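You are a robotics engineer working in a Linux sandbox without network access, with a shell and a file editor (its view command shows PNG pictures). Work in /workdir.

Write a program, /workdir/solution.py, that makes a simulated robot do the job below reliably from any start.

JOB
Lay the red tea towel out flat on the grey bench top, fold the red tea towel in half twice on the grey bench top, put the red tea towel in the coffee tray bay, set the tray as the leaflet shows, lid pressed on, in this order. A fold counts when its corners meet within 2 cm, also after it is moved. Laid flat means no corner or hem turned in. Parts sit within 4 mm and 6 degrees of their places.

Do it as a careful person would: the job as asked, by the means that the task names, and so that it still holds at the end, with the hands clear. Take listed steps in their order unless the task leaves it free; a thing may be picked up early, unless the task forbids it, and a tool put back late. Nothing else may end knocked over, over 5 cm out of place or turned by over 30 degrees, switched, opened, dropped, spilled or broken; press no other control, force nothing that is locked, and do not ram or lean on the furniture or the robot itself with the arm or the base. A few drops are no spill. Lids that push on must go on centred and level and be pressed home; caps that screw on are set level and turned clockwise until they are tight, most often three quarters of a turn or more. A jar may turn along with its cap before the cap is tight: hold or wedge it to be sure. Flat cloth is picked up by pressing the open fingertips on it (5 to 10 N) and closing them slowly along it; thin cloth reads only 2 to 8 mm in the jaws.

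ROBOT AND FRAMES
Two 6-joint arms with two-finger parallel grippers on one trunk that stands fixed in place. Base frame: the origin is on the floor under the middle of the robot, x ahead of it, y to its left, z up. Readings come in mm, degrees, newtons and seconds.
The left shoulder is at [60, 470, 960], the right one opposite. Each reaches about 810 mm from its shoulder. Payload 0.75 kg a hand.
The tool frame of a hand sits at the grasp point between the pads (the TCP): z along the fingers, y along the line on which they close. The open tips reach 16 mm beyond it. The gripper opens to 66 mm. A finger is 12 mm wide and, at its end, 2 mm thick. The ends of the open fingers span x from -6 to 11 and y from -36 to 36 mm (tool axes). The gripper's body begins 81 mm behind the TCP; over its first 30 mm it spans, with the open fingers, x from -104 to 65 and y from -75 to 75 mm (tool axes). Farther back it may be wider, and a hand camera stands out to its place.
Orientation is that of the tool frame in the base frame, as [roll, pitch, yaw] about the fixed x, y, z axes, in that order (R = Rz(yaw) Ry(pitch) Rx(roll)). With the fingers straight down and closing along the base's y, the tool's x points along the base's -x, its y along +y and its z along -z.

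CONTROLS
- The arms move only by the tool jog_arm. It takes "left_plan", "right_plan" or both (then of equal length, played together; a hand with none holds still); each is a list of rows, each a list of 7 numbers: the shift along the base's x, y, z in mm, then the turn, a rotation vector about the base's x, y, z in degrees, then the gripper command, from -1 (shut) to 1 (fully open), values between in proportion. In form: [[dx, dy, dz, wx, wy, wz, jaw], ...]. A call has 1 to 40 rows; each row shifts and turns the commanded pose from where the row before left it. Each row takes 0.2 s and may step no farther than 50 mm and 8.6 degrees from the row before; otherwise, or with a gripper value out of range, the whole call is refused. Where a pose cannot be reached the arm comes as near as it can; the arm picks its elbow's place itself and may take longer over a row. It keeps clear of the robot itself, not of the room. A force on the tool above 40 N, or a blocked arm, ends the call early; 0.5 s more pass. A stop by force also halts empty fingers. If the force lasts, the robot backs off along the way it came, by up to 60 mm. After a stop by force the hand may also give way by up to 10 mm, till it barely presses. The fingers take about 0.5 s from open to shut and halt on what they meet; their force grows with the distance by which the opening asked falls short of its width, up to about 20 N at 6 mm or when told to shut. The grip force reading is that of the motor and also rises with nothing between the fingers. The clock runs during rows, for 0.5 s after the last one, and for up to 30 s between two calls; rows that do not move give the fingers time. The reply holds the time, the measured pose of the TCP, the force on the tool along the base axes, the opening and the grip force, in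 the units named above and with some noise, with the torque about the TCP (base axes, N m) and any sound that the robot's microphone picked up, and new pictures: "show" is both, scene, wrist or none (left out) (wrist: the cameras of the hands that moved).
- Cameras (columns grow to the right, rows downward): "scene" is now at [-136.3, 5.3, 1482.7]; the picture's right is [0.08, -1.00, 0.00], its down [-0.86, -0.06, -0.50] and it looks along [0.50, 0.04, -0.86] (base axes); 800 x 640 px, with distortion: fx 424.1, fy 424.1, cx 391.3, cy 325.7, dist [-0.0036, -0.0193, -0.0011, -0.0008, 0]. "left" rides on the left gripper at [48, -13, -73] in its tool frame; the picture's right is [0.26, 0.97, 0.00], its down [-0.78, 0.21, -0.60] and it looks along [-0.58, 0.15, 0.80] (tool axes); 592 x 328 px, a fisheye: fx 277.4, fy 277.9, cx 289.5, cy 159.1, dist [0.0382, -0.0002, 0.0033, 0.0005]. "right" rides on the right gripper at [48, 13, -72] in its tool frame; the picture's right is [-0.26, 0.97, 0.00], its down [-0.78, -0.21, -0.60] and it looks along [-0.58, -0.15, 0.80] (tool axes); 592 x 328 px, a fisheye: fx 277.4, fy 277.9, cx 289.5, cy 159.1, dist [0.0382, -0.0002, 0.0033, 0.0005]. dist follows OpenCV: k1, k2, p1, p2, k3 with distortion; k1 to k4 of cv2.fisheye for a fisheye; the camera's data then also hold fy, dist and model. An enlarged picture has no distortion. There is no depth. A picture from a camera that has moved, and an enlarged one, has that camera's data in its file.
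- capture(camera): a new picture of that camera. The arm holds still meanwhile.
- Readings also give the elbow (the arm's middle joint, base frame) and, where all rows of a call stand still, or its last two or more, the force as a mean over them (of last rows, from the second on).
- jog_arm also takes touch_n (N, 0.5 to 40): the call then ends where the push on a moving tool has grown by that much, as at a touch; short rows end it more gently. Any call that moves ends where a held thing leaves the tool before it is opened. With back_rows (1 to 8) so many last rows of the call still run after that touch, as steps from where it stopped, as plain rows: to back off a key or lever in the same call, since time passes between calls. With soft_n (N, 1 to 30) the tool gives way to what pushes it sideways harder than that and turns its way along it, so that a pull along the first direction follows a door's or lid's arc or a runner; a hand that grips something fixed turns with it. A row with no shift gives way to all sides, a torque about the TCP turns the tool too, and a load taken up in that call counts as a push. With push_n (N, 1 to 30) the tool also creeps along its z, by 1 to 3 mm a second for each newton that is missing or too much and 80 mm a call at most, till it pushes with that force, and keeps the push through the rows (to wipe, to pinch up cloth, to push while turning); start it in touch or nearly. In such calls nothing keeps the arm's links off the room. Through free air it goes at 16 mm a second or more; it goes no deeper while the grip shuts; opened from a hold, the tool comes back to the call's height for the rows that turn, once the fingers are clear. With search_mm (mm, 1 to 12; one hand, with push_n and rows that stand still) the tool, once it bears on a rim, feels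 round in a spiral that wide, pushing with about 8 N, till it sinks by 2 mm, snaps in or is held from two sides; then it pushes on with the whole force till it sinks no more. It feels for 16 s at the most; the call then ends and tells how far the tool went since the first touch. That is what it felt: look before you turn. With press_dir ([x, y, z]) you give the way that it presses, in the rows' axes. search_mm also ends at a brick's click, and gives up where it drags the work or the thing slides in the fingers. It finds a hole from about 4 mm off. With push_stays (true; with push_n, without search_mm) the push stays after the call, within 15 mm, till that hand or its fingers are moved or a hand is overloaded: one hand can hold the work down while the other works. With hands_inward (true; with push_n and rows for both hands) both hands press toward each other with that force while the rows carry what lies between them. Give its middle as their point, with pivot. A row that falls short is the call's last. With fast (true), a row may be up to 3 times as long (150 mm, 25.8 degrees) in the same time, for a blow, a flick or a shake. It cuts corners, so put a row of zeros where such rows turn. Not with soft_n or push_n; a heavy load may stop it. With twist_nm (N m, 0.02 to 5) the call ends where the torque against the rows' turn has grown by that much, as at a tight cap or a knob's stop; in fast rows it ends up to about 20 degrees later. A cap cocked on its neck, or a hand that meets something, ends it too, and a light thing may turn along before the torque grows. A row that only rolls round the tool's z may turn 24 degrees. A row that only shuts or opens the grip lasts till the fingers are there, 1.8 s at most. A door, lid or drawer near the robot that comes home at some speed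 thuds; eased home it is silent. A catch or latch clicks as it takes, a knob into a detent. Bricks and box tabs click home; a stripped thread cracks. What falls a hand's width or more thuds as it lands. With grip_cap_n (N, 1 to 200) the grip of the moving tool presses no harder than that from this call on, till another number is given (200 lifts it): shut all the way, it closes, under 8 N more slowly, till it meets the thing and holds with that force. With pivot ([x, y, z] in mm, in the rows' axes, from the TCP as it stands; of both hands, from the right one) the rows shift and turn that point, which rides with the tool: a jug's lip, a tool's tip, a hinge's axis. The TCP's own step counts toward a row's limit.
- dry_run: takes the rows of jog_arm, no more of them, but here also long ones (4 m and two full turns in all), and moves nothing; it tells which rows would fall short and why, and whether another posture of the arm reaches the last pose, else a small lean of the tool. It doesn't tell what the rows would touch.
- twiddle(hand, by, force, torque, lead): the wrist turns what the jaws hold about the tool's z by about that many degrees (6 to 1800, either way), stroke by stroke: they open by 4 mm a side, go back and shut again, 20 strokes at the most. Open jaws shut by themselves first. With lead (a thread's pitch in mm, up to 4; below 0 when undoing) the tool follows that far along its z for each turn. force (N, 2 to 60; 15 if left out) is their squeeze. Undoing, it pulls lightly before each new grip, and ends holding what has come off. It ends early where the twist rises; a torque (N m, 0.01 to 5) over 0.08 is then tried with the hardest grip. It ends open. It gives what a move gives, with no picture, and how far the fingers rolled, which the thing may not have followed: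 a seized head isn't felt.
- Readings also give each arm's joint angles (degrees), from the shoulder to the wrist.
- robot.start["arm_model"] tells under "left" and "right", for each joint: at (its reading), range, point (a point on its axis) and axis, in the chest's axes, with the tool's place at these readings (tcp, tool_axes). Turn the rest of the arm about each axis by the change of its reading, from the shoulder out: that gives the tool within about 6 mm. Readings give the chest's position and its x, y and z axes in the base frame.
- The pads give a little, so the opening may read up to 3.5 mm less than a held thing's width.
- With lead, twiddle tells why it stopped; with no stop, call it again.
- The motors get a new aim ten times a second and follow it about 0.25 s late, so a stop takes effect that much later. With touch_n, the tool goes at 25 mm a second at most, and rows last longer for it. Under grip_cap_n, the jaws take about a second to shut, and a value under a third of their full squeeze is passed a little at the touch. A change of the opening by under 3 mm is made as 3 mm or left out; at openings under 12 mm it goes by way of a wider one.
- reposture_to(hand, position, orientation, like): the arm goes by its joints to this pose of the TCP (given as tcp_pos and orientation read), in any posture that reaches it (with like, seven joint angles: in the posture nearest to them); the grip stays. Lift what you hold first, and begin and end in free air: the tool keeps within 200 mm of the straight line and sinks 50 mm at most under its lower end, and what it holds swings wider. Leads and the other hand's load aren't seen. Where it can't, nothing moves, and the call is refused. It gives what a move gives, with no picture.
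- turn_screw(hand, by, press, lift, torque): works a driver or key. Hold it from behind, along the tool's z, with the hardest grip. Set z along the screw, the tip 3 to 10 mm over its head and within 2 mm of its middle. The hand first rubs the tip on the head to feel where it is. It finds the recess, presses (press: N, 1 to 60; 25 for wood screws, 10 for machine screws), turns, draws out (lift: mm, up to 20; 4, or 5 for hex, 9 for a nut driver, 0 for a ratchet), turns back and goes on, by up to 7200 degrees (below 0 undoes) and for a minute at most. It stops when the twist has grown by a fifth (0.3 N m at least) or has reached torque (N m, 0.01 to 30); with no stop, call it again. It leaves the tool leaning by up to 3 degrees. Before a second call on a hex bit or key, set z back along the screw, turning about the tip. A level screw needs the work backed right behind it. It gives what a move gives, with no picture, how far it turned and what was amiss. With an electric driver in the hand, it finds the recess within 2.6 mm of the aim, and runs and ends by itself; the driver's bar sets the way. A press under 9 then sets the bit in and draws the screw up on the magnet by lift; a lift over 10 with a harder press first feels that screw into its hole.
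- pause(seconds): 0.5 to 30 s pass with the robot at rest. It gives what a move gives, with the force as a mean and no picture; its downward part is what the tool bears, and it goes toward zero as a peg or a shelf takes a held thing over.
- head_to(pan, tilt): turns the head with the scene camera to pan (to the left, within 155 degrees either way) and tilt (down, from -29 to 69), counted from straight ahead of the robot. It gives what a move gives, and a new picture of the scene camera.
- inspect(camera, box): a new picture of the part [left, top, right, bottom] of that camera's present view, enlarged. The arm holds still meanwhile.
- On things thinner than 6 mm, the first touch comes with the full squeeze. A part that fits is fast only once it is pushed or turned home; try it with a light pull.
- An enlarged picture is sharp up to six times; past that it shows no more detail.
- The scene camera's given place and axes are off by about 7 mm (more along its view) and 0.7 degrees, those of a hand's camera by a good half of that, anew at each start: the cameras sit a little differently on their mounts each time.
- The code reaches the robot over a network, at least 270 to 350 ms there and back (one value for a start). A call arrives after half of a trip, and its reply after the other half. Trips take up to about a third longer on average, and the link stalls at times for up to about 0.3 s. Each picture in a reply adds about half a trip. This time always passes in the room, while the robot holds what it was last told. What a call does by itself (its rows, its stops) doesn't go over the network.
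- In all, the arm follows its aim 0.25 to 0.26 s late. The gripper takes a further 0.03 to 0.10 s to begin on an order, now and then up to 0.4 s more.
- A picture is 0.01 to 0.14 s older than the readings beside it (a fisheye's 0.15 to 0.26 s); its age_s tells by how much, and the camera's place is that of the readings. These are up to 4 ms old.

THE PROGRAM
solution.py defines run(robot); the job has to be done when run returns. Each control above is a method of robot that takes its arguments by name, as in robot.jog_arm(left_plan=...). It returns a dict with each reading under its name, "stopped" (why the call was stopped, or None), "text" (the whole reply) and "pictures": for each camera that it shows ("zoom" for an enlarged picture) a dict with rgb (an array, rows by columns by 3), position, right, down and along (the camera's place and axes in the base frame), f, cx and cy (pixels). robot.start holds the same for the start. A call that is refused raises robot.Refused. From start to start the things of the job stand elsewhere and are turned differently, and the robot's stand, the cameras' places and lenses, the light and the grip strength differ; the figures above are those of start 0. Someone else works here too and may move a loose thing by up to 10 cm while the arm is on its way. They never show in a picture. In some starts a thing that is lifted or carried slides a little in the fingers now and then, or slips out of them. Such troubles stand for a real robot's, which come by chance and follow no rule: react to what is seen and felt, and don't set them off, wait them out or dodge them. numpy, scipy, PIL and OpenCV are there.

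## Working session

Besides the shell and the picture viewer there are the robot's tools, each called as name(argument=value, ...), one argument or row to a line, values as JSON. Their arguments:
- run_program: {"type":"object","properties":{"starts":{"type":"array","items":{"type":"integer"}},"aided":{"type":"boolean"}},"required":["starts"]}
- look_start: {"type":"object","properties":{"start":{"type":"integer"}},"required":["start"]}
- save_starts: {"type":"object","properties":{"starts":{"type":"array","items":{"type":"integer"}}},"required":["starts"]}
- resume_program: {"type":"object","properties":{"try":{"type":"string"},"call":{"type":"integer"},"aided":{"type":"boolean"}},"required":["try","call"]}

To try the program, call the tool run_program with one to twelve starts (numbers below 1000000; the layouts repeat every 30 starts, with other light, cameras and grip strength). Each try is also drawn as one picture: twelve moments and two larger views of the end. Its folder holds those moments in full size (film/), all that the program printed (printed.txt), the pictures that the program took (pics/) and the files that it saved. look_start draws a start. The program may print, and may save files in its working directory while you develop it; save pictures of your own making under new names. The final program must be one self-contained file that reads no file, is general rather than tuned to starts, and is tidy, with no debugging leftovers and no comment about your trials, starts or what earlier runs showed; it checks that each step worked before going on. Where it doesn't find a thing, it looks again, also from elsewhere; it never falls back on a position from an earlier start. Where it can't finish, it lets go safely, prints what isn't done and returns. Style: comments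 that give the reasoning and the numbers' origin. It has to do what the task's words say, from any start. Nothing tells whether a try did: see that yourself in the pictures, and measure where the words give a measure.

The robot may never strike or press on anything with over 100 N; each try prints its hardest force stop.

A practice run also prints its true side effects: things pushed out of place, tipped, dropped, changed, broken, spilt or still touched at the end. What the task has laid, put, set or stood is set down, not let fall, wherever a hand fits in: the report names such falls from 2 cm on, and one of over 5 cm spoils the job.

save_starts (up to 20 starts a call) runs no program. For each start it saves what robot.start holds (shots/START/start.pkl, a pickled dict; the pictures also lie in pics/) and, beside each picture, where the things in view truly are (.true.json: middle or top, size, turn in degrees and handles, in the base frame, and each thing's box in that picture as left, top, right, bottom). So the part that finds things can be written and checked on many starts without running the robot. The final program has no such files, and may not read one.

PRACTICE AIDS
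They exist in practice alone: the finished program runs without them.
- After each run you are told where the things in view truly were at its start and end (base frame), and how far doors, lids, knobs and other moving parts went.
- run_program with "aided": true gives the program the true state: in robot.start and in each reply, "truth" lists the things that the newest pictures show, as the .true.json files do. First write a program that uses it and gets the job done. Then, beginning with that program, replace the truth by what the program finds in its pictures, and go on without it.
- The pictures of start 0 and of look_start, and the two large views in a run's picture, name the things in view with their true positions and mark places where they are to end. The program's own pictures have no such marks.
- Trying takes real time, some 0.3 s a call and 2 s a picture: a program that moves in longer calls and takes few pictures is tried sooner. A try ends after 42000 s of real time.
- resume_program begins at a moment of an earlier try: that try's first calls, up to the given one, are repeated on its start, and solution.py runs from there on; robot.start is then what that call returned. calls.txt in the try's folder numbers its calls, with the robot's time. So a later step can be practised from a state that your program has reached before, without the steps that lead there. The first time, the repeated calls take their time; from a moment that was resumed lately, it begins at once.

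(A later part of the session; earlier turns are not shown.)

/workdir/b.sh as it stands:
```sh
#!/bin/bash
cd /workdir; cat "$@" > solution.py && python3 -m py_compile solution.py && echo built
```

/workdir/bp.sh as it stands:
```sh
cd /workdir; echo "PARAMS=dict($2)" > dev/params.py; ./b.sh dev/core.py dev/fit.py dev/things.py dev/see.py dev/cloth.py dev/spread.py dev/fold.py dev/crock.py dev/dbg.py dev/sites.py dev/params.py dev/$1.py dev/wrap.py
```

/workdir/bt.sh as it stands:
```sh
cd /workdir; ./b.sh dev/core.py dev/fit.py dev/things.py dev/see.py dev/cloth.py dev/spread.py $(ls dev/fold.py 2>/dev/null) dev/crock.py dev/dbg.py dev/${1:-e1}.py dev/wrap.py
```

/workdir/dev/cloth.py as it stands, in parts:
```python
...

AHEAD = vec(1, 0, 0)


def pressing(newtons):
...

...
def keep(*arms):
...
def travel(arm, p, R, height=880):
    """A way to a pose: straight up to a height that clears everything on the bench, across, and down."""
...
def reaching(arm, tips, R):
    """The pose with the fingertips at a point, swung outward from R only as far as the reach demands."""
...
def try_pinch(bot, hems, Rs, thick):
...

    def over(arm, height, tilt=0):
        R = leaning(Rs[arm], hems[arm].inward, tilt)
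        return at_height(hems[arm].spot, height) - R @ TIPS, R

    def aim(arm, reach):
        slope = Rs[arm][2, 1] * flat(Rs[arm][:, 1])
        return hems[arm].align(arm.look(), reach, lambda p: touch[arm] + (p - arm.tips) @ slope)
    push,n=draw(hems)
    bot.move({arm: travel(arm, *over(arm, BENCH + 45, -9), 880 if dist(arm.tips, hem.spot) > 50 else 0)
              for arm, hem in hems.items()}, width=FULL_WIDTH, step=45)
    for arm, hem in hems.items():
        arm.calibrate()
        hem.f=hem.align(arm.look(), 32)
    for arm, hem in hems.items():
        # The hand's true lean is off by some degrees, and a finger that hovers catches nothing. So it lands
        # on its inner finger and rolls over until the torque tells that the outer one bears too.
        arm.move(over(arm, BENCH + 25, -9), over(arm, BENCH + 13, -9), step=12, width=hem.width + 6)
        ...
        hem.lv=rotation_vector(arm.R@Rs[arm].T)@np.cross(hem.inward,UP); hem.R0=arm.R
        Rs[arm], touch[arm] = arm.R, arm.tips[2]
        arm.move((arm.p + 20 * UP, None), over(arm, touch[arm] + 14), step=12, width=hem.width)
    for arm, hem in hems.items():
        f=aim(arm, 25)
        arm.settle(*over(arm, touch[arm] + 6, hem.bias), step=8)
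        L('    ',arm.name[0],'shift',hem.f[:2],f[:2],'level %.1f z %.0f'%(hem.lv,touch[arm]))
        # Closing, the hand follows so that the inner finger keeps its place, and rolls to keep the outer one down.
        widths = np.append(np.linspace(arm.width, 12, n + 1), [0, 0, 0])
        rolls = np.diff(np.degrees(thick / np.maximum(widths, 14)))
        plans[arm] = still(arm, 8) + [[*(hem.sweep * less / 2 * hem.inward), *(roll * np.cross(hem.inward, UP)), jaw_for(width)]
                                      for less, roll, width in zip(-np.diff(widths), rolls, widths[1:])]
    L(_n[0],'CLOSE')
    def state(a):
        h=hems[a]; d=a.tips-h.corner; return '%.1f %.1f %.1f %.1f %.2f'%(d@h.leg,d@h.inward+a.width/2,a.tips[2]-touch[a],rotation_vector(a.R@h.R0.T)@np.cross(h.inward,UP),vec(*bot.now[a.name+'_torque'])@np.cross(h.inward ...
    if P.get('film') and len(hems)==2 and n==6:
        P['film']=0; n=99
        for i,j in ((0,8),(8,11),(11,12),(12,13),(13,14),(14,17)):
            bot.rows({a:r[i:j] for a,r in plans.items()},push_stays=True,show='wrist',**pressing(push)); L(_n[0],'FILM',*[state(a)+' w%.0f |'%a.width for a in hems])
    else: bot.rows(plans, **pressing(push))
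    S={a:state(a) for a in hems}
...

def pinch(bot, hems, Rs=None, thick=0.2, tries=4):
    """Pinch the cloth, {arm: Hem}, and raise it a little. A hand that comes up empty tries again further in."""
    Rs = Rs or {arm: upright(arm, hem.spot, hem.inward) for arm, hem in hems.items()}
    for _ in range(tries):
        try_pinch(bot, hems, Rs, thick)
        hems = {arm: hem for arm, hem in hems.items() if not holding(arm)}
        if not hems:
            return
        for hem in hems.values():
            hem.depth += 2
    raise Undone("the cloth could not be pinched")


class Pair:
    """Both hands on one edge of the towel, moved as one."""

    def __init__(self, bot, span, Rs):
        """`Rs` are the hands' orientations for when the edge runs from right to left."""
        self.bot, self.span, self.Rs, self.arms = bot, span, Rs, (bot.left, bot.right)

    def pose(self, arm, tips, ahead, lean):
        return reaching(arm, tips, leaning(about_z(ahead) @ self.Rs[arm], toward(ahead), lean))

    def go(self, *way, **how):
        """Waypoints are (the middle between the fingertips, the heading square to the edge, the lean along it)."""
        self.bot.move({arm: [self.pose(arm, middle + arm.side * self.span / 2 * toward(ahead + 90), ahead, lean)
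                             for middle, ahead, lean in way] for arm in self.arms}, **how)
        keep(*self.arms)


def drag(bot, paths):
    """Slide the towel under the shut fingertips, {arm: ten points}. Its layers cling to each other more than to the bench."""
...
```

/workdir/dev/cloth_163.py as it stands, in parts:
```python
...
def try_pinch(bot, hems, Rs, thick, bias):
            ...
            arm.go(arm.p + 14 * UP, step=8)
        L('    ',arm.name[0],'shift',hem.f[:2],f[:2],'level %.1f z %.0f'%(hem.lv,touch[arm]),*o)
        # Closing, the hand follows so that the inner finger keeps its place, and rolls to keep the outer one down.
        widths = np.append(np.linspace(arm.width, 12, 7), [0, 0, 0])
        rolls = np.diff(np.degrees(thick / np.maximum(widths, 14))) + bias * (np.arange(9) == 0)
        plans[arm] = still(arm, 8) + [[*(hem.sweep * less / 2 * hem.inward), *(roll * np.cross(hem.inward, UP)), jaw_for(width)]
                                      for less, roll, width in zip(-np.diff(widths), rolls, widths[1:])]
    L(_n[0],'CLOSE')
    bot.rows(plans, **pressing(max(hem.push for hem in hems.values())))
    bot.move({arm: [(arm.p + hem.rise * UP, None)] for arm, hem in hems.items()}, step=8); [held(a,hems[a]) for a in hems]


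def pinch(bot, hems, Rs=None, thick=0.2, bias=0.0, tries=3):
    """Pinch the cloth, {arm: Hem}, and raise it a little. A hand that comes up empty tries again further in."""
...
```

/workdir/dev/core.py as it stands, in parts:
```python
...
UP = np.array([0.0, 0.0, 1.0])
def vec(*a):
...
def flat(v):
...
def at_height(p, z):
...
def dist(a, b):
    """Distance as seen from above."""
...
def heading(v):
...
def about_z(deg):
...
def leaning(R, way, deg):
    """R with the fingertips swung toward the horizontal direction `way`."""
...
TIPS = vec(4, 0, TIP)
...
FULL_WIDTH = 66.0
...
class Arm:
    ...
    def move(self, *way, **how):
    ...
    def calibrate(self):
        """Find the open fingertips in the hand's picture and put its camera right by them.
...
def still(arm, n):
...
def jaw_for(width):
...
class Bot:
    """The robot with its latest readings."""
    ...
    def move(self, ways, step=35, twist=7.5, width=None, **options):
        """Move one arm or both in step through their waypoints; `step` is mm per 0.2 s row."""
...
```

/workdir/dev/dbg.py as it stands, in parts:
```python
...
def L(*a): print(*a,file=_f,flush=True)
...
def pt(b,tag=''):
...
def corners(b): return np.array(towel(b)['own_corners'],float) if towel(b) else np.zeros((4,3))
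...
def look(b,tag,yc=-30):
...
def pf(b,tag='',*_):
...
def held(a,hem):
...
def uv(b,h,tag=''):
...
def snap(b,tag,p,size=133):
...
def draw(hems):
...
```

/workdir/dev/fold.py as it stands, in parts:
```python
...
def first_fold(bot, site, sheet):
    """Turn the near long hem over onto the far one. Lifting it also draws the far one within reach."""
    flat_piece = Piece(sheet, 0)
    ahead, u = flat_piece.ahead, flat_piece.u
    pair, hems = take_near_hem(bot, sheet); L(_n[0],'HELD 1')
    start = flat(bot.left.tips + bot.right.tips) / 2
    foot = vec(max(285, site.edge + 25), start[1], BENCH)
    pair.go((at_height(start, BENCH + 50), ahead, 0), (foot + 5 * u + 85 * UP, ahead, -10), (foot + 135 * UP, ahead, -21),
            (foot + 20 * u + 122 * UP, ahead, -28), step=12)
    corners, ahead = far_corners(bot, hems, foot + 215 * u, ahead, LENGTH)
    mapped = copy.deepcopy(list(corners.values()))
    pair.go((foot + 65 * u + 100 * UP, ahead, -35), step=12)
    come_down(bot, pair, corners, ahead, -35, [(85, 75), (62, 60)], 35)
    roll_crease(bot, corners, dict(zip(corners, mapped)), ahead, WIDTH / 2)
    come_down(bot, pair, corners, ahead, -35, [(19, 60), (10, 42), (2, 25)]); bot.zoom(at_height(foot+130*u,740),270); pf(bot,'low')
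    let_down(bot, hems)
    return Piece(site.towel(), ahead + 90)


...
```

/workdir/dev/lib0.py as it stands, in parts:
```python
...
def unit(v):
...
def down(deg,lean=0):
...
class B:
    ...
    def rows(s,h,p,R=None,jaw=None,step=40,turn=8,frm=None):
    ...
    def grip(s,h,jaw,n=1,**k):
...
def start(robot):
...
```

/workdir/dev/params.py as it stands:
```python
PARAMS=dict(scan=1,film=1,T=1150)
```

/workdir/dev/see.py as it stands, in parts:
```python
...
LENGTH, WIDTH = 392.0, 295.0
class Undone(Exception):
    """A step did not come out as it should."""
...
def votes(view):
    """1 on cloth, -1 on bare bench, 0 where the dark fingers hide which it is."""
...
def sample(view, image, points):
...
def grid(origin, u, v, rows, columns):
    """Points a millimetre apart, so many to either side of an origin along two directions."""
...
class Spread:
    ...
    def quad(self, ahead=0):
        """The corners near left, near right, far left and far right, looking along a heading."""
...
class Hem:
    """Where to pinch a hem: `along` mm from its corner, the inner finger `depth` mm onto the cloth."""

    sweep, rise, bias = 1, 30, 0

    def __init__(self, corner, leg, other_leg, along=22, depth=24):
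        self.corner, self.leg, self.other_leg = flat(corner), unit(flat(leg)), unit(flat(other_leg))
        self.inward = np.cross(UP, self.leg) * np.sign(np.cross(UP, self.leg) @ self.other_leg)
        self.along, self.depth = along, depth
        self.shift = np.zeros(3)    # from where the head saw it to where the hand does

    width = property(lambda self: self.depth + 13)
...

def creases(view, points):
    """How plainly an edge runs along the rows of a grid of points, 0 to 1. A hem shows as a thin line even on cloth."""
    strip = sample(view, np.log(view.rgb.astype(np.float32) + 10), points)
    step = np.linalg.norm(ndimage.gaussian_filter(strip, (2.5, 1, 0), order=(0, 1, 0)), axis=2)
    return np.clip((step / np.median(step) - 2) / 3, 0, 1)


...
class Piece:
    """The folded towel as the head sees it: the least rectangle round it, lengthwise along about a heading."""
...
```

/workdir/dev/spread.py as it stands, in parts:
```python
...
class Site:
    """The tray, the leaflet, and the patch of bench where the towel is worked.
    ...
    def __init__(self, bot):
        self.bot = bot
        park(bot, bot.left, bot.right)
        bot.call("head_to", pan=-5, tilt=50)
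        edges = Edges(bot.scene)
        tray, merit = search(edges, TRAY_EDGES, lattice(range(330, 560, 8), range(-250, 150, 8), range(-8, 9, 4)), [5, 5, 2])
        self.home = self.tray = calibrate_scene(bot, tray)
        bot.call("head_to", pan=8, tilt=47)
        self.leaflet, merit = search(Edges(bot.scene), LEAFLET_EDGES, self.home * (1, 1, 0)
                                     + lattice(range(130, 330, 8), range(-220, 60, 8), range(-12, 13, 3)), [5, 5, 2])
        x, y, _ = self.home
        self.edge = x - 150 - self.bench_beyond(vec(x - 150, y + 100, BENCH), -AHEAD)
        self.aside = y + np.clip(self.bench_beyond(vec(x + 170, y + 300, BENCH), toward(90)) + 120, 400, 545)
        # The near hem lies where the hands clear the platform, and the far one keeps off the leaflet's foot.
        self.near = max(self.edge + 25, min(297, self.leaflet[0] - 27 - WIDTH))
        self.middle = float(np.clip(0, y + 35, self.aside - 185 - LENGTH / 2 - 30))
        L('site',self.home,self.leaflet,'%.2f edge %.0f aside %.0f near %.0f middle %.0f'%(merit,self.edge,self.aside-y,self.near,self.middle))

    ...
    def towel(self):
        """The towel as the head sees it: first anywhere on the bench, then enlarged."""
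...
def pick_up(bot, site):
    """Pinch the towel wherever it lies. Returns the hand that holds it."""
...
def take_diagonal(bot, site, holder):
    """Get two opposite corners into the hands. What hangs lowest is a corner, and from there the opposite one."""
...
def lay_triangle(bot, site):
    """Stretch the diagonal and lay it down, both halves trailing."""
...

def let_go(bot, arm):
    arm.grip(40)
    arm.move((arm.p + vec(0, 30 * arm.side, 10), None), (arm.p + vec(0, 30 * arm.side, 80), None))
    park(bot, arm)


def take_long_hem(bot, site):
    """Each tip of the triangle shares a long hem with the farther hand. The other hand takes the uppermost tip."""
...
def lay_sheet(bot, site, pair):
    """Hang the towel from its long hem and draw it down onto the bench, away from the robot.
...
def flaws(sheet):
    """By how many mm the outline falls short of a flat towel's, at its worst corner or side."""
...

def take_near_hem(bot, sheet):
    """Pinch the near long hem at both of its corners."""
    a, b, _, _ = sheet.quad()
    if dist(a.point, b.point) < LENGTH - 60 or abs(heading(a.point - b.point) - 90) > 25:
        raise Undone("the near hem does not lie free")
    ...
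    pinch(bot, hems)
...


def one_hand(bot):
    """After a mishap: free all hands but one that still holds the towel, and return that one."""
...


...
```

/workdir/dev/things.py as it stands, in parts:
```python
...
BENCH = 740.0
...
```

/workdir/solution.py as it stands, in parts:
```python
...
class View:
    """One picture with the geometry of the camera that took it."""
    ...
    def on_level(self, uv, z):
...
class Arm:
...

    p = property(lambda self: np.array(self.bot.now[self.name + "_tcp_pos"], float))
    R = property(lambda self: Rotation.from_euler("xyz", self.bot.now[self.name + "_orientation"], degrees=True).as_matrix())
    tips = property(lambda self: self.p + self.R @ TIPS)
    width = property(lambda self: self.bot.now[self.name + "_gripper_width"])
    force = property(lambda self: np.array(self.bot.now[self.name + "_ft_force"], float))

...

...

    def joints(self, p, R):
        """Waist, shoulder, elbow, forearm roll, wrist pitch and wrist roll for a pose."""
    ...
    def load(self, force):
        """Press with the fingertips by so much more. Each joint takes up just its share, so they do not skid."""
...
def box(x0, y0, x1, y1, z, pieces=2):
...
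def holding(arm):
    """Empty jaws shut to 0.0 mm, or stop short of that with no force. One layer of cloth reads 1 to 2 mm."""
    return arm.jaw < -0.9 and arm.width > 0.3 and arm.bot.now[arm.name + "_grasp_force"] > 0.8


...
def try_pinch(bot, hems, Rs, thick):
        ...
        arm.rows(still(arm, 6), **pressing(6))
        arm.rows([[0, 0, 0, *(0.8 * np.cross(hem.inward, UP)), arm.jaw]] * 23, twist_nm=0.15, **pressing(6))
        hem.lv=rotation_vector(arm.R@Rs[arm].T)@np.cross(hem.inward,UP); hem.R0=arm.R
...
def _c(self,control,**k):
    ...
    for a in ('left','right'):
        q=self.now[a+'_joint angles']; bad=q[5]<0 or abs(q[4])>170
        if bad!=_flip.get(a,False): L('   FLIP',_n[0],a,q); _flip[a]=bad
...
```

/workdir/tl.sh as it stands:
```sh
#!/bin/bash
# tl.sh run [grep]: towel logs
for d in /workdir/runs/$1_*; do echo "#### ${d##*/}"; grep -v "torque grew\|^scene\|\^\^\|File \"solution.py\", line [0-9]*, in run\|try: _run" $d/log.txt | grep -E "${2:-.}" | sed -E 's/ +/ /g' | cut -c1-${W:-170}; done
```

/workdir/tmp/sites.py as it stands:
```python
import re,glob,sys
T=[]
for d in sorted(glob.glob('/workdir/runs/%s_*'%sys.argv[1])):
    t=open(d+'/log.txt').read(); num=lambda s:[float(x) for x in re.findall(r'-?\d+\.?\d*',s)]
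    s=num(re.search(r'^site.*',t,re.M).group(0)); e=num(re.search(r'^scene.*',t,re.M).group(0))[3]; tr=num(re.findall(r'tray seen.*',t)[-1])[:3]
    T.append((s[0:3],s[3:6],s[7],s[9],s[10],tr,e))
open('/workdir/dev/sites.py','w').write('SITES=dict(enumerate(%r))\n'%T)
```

View /workdir/tmp/m.png

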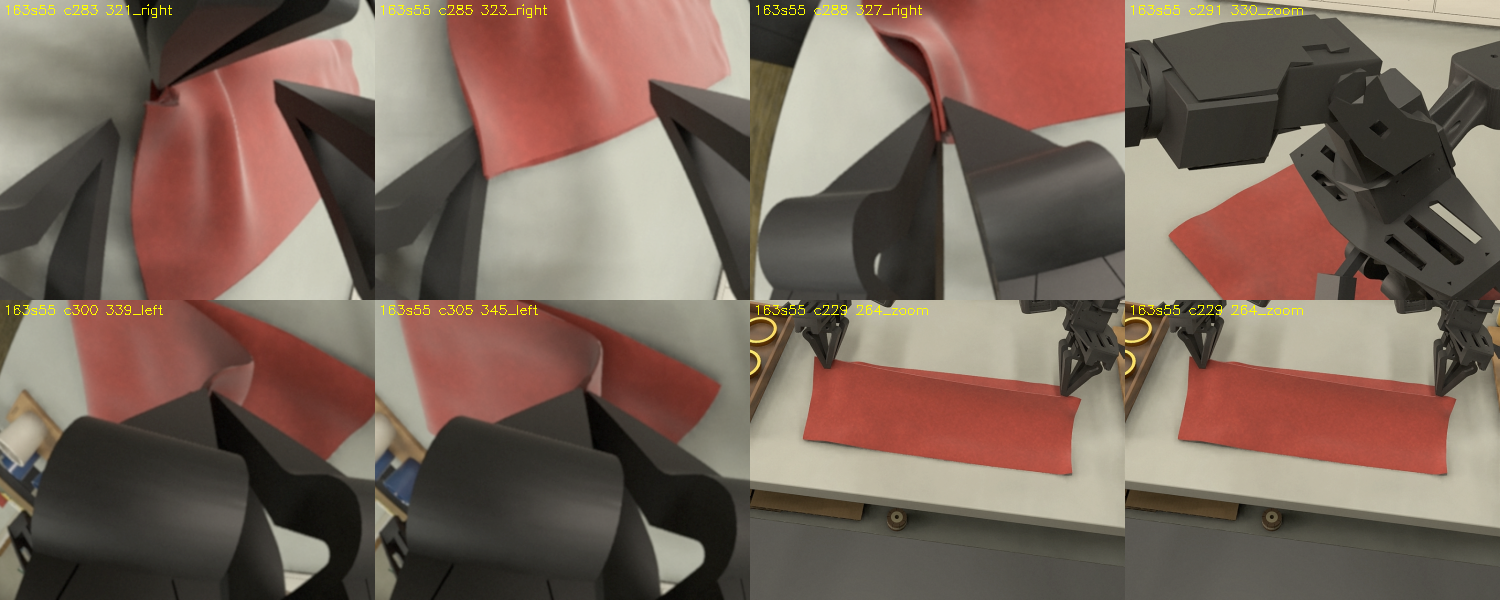

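```bash
cd /workdir; cp dev/spread.py dev/spread_164.py; cp dev/cloth.py dev/cloth_164.py; python3 - <<'E'
import re
def sub(f,a,b,n=1):
    s=open(f).read(); assert a in s,(f,a); open(f,'w').write(s.replace(a,b,n))
s=open('dev/cloth.py').read()
i=s.index("    L(_n[0],'CLOSE')"); j=s.index("def pinch(")
s=s[:i]+'''    bot.rows(plans, **pressing(max(hem.push for hem in hems.values())))
    bot.move({arm: [(arm.p + hem.rise * UP, None)] for arm, hem in hems.items()}, step=8); [held(a,hems[a]) for a in hems]


'''+s[j:]
s=s.replace("    push,n=draw(hems)\n","").replace("12, n + 1)","12, 7)")
s=s.replace('''class Pair:''','''def lower_finger(R):
    """From the TCP to the tip of the lower finger, with the jaws open for scooping."""
    return R @ (TIPS - vec(0, np.sign(R[2, 1]) * SCOOP_WIDTH / 2, 0))


def trace(bot, arm, hem, R, holder):
    """Take a corner by its faces: a finger goes under the hem where the other hand holds it up, and runs along it."""
    def at(along, depth, z, aside=0):
        Q = leaning(leaning(R, hem.leg, aside), hem.inward, 45)
        return at_height(hem.corner + along * hem.leg + depth * hem.inward, z) - lower_finger(Q), Q

    def finger():
        return arm.p + lower_finger(arm.R)

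    def feel(along, depth, z, aside=0):
        arm.go(*at(along, depth, z, aside), width=SCOOP_WIDTH, step=12)
        arm.rows(still(arm, 8), **pressing(3))
        return finger()[2]
    arm.move(*travel(arm, *at(12, -20, BENCH + 45)), width=FULL_WIDTH, step=45)
    arm.calibrate()
    f=hem.align(arm.look(), 45)
    floor = feel(15, -18, BENCH + 18)
    g=hem.align(arm.look(), 25, lambda p: floor)
    entry = (holder.tips - hem.corner) @ hem.leg - 48
    arm.move(at(15, -20, floor + 25), at(entry - 45, -22, floor + 25, 28), step=25)
    far_floor = feel(entry - 45, -22, floor + 15, 28)
    off = hem_offset(arm.look(), at_height(hem.corner + (entry - 60) * hem.leg, far_floor), hem.inward)
    arm.move(at(entry - 40, off - 22, far_floor + 12, 28), at(entry, off - 22, far_floor + 4, 28), step=8); arm.look()
    arm.go(*at(entry, off + 28, far_floor + 2, 28), step=6, **pressing(2)); arm.look()
    L(_n[0],'   trace',arm.name[0],f[:2],g[:2],'floor %.0f %.0f %.0f entry %.0f off %.0f'%(floor,far_floor,finger()[2],entry,off))
    arm.move(at(entry - 12, off + 30, far_floor + 7, 28), at((entry + 35) / 2, off / 2 + 30, (floor + far_floor) / 2 + 8), step=7); arm.look()
    arm.move(at(35, hem.depth + 3, floor + 6), step=7)
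    moved = copy.deepcopy(hem).align(arm.look(), 30, lambda p: floor + 4)
    hem.corner = hem.corner + moved @ hem.leg * hem.leg
    arm.go(*at(hem.along, hem.depth + 3, floor + 5), step=5); arm.look(); L('   moved %.0f %.0f'%(moved@hem.leg,moved@hem.inward))
    widths, lower = np.append(np.linspace(SCOOP_WIDTH, 12, 6), [0, 0, 0]), unit(finger() - arm.tips)
    arm.rows([[*(less / 2 * lower), 0, 0, 0, jaw_for(width)] for less, width in zip(-np.diff(widths), widths[1:])])


class Pair:''')
s=s.replace("AHEAD = vec(1, 0, 0)\n","AHEAD = vec(1, 0, 0)\nSCOOP_WIDTH = 64\n")
open('dev/cloth.py','w').write(s)
sub('dev/see.py',"sweep, rise, bias = 1, 30, 0","sweep, rise, bias, push = 1, 30, 0, 6")
sub('dev/see.py','''def creases(''','''def hem_offset(view, point, inward, reach=35):
    """How far inward from a point the cloth begins."""
    band = grid(point, inward, np.cross(UP, inward), reach, 20)
    return int(np.argmin(sample(view, votes(view), band).sum(1).cumsum() + abs(np.arange(-reach, reach + 1)))) - reach


class Pleat(Patch):
    """Where to pinch up a pleat square to a hem, which makes an arch of the hem."""

    sweep, push = 0, 10

    def __init__(self, point, across):
        super().__init__(point + 14 * across, np.cross(UP, across))
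        self.across = across

    def align(self, view, reach, level=lambda p: BENCH + 2):
        edge = self.spot - 14 * self.across
        shift = hem_offset(view, at_height(edge, level(edge)), self.across, reach) * self.across
        self.corner = self.corner + shift
        return shift


def creases(''')
s=open('dev/spread.py').read()
i=s.index("def take_near_hem("); j=s.index("def one_hand(")
s=s[:i]+'''def near_hem(sheet):
    """The left and right end of the near long hem, and the direction from it onto the cloth."""
    a, b = (flat(corner.point) for corner in sheet.quad()[:2])
    if dist(a, b) < LENGTH - 45 or abs(heading(a - b) - 90) > 25:
        raise Undone("the near hem does not lie free")
    return a, b, np.cross(unit(a - b), UP)


def take_near_hem(bot, site, sheet):
    """Take both corners of the near long hem by their faces. Pinched up, they would come out creased and uneven."""
    left, right = bot.left, bot.right
    a, b, u = near_hem(sheet)
    # A hand that leans for scooping reaches 140 mm back, and the platform begins at x = 196.
    drag(bot, {arm: np.linspace((a + b) / 2 + 120 * u + arm.side * 150 * unit(a - b), vec(365 + 120, site.middle + arm.side * 153, 0), 10)
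               for arm in (left, right)})
    a, b, u = near_hem(site.towel()); pt(bot,'DRAGGED')
    v, ahead = unit(a - b), heading(u)
    Rs = {arm: down(90 * arm.side) for arm in (left, right)}
    pinch(bot, {left: Pleat(b + np.clip(-b[1], 150, 220) * v, u)}, thick=0)
    tips, R = at_height(left.tips, BENCH + 45), leaning(leaning(down(ahead + 180), -v, 30), -u, 12)
    left.go(*reaching(left, tips, R), step=10)
    hems = {left: Hem(a - 25 * v, -v, u, 20, 21), right: Hem(b + 30 * v, v, u, 20, 21)}
    trace(bot, right, hems[right], about_z(ahead) @ Rs[right], left)
    left.grip(40)
    tips, R = at_height(b + 15 * v + 21 * u, BENCH + 42), leaning(leaning(down(ahead - 90), v, 12), -u, 15)
    bot.move({left: [(left.p + 70 * UP + 30 * v, None)] * 2, right: [(right.p + 20 * UP, None), reaching(right, tips, R)]}, step=12); held(right,hems[right])
    keep(right)
    trace(bot, left, hems[left], about_z(ahead) @ Rs[left], right)
    pair = Pair(bot, LENGTH - 40 + P.get('ex',6), Rs)
    pair.go((at_height((left.tips + right.tips) / 2, BENCH + 55), ahead, 0), step=12); held(left,hems[left])
    return pair, hems


'''+s[j:]
s=s.replace("take_near_hem(bot, sheet)","take_near_hem(bot, site, sheet)").replace("np.clip(0, y + 35,","np.clip(0, y + 72,")
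s=s.replace("    let_go(bot, arm)\n    pinch(bot, {arm: hem})","    let_go(bot, arm); hem.sweep=0\n    pinch(bot, {arm: hem})")
open('dev/spread.py','w').write(s)
sub('dev/fold.py',"take_near_hem(bot, sheet)","take_near_hem(bot, site, sheet)")
sub('dev/fold.py',"""    flat_piece = Piece(sheet, 0)
    ahead, u = flat_piece.ahead, flat_piece.u
""","""    ahead, u = 0, AHEAD
""")
sub('dev/fold.py',"pair.go((at_height(start, BENCH + 50), ahead, 0), (foot + 5","pair.go((foot + 5")
sub('dev/fold.py',"    mapped = copy.deepcopy(list(corners.values()))\n    pair.go((foot + 65","    for c in corners.values(): c.depth=24; c.along=17\n    mapped = copy.deepcopy(list(corners.values()))\n    pair.go((foot + 65")
E
cat > dev/m3.py <<'E'
def run(robot):
    P.update(PARAMS)
    bot=Bot(robot); site=Site(bot); holder=None
    while bot.now['clock']<P['T']-330:
        try:
            take_diagonal(bot,site,holder or pick_up(bot,site)); lay_triangle(bot,site); pair=take_long_hem(bot,site); L(_n[0],'LONG HEM')
            while 1:
                lay_sheet(bot,site,pair); sheet=site.towel(); pt(bot,'SHEET')
                if bot.now['clock']>P['T']-150: return
                if flaws(sheet)<18: break
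                pair,_=take_near_hem(bot,site,sheet); L(_n[0],'NEAR HEM',bot.now['clock'])
            strip=first_fold(bot,site,sheet); pf(bot,'FOLD1'); uv(bot,strip.ahead,'  ')
            for s in (1,-1): snap(bot,'strip',strip.middle+s*150*strip.u-30*strip.v)
            return
        except Undone as e:
            L(_n[0],'UNDONE',e); holder=one_hand(bot)
E
./tl.sh 163 "site" | head -30; ./tl.sh 163 "guess off" | head -12; grep -n "LONG HEM\|SHEET" runs/163_start5[357]/log.txt | cut -c1-130
```

```text
#### 163_start35
site [ 387. -103.5 -0.4] [ 611.2 -222. -2.3] 0.43 edge 210 aside 545 near 266 middle 0
#### 163_start36
site [395.3 -59.8 0.1] [ 620. -144.4 0.3] 0.43 edge 220 aside 545 near 275 middle 0
#### 163_start37
site [ 399.2 -152.8 0. ] [ 623.6 -240.2 -1.4] 0.46 edge 224 aside 545 near 279 middle -19
#### 163_start43
site [384.5 -57.5 -0. ] [ 605.7 -141.6 -0.4] 0.46 edge 207 aside 545 near 261 middle 0
#### 163_start49
site [ 502.5 -157.1 -0.3] [ 725.2 -235. -1.6] 0.47 edge 282 aside 545 near 307 middle -23
#### 163_start50
site [480.3 -50.6 -0.1] [ 697.3 -133.6 -1.1] 0.52 edge 258 aside 545 near 290 middle 0
#### 163_start51
site [394.8 -9.7 -0.9] [ 617.5 -108.6 -2.7] 0.46 edge 219 aside 545 near 273 middle 25
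#### 163_start53
site [ 429.6 -103.6 0.4] [ 660.7 -201.6 1.7] 0.47 edge 209 aside 542 near 290 middle 0
#### 163_start54
site [398.1 -47.2 0.2] [ 620.4 -126. -1. ] 0.45 edge 164 aside 545 near 275 middle 0
#### 163_start55
site [491.4 -54.2 0.3] [ 722.4 -139.1 -1.1] 0.48 edge 271 aside 545 near 296 middle 0
#### 163_start56
site [ 447.4 -136.8 0.5] [ 667.7 -215.1 -0.5] 0.50 edge 223 aside 545 near 290 middle -3
#### 163_start57
site [447.6 -47.8 0.2] [ 677.8 -139.8 -1.8] 0.45 edge 226 aside 545 near 290 middle 0
#### 163_start35
 end 0.67 [498.6 15.8] -4 guess off [-0.8 3.1]
 end 0.44 [463.6 -17. ] 42 guess off [ 4. -5.8]
#### 163_start36
 end 0.76 [503.2 -22.6] -2 guess off [ 3.3 -21.1]
 end 0.52 [466.4 2.3] 48 guess off [20.7 -3.9]
#### 163_start37
 end 0.79 [505.4 -7.9] 2 guess off [ 5.4 13.2]
 end 0.43 [481.4 -17.1] 32 guess off [14.3 5.5]
#### 163_start43
#### 163_start49
 end 0.80 [526.1 -85.8] -4 guess off [ 3.9 -2.2]
runs/163_start53/log.txt:20:104 LONG HEM
runs/163_start53/log.txt:21:117 SHEET t=234 373,239,5 281,-146,1 576,-186,1 560,199,19 top 24 open 0.88
runs/163_start53/log.txt:36:168 SHEET t=333 574,192,1 575,-195,2 280,-198,1 280,200,2 top 4 open 1.00
runs/163_start55/log.txt:20:146 LONG HEM
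runs/163_start55/log.txt:21:159 SHEET t=278 579,203,1 531,-154,3 346,-217,1 291,176,1 top 20 open 0.94
runs/163_start55/log.txt:31:195 SHEET t=351 296,209,1 290,-185,1 587,-186,1 590,202,1 top 6 open 1.00
runs/163_start57/log.txt:20:108 LONG HEM
runs/163_start57/log.txt:21:121 SHEET t=240 382,232,1 293,-154,1 585,-199,1 558,184,6 top 21 open 0.89
runs/163_start57/log.txt:31:157 SHEET t=312 571,192,1 581,-197,2 284,-198,1 284,195,1 top 11 open 1.00
```

```bash
cd /workdir; cat > tmp/mock.py <<'E'
import json,sys,os
os.makedirs('/tmp/mock',exist_ok=True); src=open('/workdir/solution.py').read(); os.chdir('/tmp/mock'); exec(compile(src,'/workdir/solution.py','exec'))
L=lambda *a:print(*a)
class Mock:
    class Refused(Exception): pass
    def __init__(s):
        s.p={'left':vec(300,680,1040),'right':vec(300,-680,1040)}; s.R={a:down(180) for a in s.p}; s.w={a:66. for a in s.p}; s.t=0
        s.rect=(vec(437,0,0),0,295,392); s.scene=json.load(open('/workdir/runs/163_start57/pics/'+sorted([f for f in os.listdir('/workdir/runs/163_start57/pics') if f.endswith('scene.json')])[5])); s.start=s.rep(); s.start['pictures']={'scene':s.pic('scene')}
    def rep(s):
        r=dict(clock=s.t,stopped=None,text='',pictures={})
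        for a in s.p: r.update({a+'_tcp_pos':s.p[a]-vec(0,0,6),a+'_orientation':Rotation.from_matrix(s.R[a]).as_euler('xyz',degrees=True),a+'_gripper_width':max(s.w[a],1.6),a+'_grasp_force':20,a+'_ft_force':[0,0,0],a+'_torque':[0,0,0],a+'_joint angles':[0,0,0,0,0,50,0]})
        return r
    def pic(s,c,box=None):
        if c=='scene': j=dict(s.scene)
        else:
            k=1 if c=='left' else -1; R=s.R[c]; j=dict(position=s.p[c]-vec(0,0,6)+R@vec(48,-13*k,-73),right=R@vec(.26*k,.97,0),down=R@vec(-.78,.21*k,-.6),along=R@vec(-.58,.15*k,.8),f=277.4,cx=289.5,cy=159.1,dist=[.038,0,0,0],model='fisheye')
        h,w=(640,800) if c=='scene' else (328,592)
        if box: z=800/(box[2]-box[0]); j.update(f=j['f']*z,fy=j['f']*z,cx=(j['cx']-box[0])*z,cy=(j['cy']-box[1])*z,dist=[0]*5)
        j['rgb']=np.full((h,w,3),170,np.uint8); P_=View(j).on_level(np.stack(np.meshgrid(np.arange(w),np.arange(h)),-1),741)
        m,hd,a,b=s.rect; q=abs((P_-m)@about_z(hd)); j['rgb'][(q[...,0]<a/2)&(q[...,1]<b/2)]=(190,60,55); j['rgb']+=np.random.randint(0,5,j['rgb'].shape).astype(np.uint8); return j
    def jog_arm(s,left_plan=None,right_plan=None,**k):
        for a,pl in (('left',left_plan),('right',right_plan)):
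            if pl is None: continue
            assert 0<len(pl)<=40 and (left_plan is None or right_plan is None or len(left_plan)==len(right_plan)); bad=None
            for r in (pl[:11] if 'twist_nm' in k else pl):
                assert np.linalg.norm(r[:3])<=50 and np.linalg.norm(r[3:6])<=8.6 and abs(r[6])<=1,r
                s.p[a]=s.p[a]+r[:3]; s.R[a]=Rotation.from_rotvec(r[3:6],degrees=True).as_matrix()@s.R[a]; s.w[a]=(r[6]+1)*33
                A=getattr(s.bot,a); q=A.joints(s.p[a],s.R[a])
                if q[1]>70 or abs(q[3])>172 or not 4<q[4]<126 or abs(q[5])>175: bad=q.round()
                body=s.p[a]+np.array([[x,y,z] for x,y in ((-104,0),(65,0),(0,75),(0,-75)) for z in (-81,-111)])@s.R[a].T
                if ((body[:,0]<205)&(body[:,2]<840)).any() or body[:,2].min()<750: bad='body',body.min(0).round()
            if bad is not None: print('   LIMIT',_n[0]+1,a,bad,s.p[a].round())
            if 'push_n' in k: s.p[a][2]+=746-min((s.p[a]+s.R[a]@vec(4,y*s.w[a]/2,16))[2] for y in (1,-1))
        s.t+=.2*len(left_plan or right_plan)+.9; return s.rep()
    def capture(s,camera): s.t+=.6; r=s.rep(); r['pictures'][camera]=s.pic(camera); return r
    def head_to(s,**k): return s.capture('scene')
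    def inspect(s,camera,box): s.t+=.6; r=s.rep(); r['pictures']['zoom']=s.pic(camera,box); return r
    def pause(s,seconds): s.t+=seconds; return s.rep()
def make(x=445,y=-50):
    m=Mock(); b=m.bot=Bot(m); s=Site.__new__(Site); s.bot=b; s.home=vec(x,y,0); s.leaflet=vec(x+225,y-85,0); s.tray=vec(x,y+540,0); s.edge=x-222; s.near=max(s.edge+25,290); s.aside=y+545; s.middle=float(np.clip(0,y+72,y+134)); m.rect=(vec(s.near+147,s.middle,0),0,295,392)
    return m,b,s
E
./bp.sh m3 "T=800"; cat > tmp/k.py <<'E'
exec(open('/workdir/tmp/mock.py').read())
for y in (50,-150):
    m,b,s=make(445,y); sheet=s.towel(); m.rect=(vec(365+147,s.middle,0),0,295,392)
    pair,h=take_near_hem(b,s,sheet); print('t',m.t); lay_sheet(b,s,pair)
E
time python3 tmp/k.py
```

```text
built
12 DRAGGED t=28 None
     l shift [0. 0.] [0. 0.] level -0.2 z 740
42    trace r [  1. -13.] [  2. -16.] floor 740 740 740 entry 103 off -1
   moved -1 -2
66    trace l [ 1. 25.] [2. 0.] floor 740 740 740 entry 330 off -1
   moved -0 -2
t 149.69999999999987
   BITE l -758 -269 -303 -1053 0
   BITE r -769 -269 -61 -1064 0
98 DRAGGED t=26 None
     l shift [ 0. -0.] [ 0. -0.] level -0.2 z 740
128    trace r [  1. -22.] [ 2. -8.] floor 740 740 740 entry 165 off -1
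   moved 0 -2
152    trace l [ 1. 24.] [2. 1.] floor 740 740 740 entry 330 off -1
   moved -0 -2
t 150.09999999999985
   BITE l -758 -270 -165 -1053 0
   BITE r -758 -269 -197 -1053 0
real	0m5.680s
user	0m5.113s
sys	0m0.742s
```

```bash
cd /workdir; sed -i 's/at(12, -20, BENCH + 45)/at(-5, -20, BENCH + 55)/; s/feel(15, -18, BENCH + 18)/feel(8, -18, BENCH + 18)/' dev/cloth.py; sed -i 's/arm.move(at(35, hem.depth + 3, floor + 6), step=7)/arm.move(at(30, hem.depth + 3, floor + 6), step=7)/' dev/cloth.py; ./bp.sh m3 "T=640"; python3 tmp/k.py | grep -E "trace|LIMIT|Error"
```

```text
built
42    trace r [  1. -30.] [2. 1.] floor 740 740 740 entry 103 off -1
66    trace l [ 1. 25.] [2. 0.] floor 740 740 740 entry 330 off -1
128    trace r [  1. -30.] [2. 0.] floor 740 740 740 entry 165 off -1
152    trace l [ 1. 25.] [2. 0.] floor 740 740 740 entry 326 off -2
```

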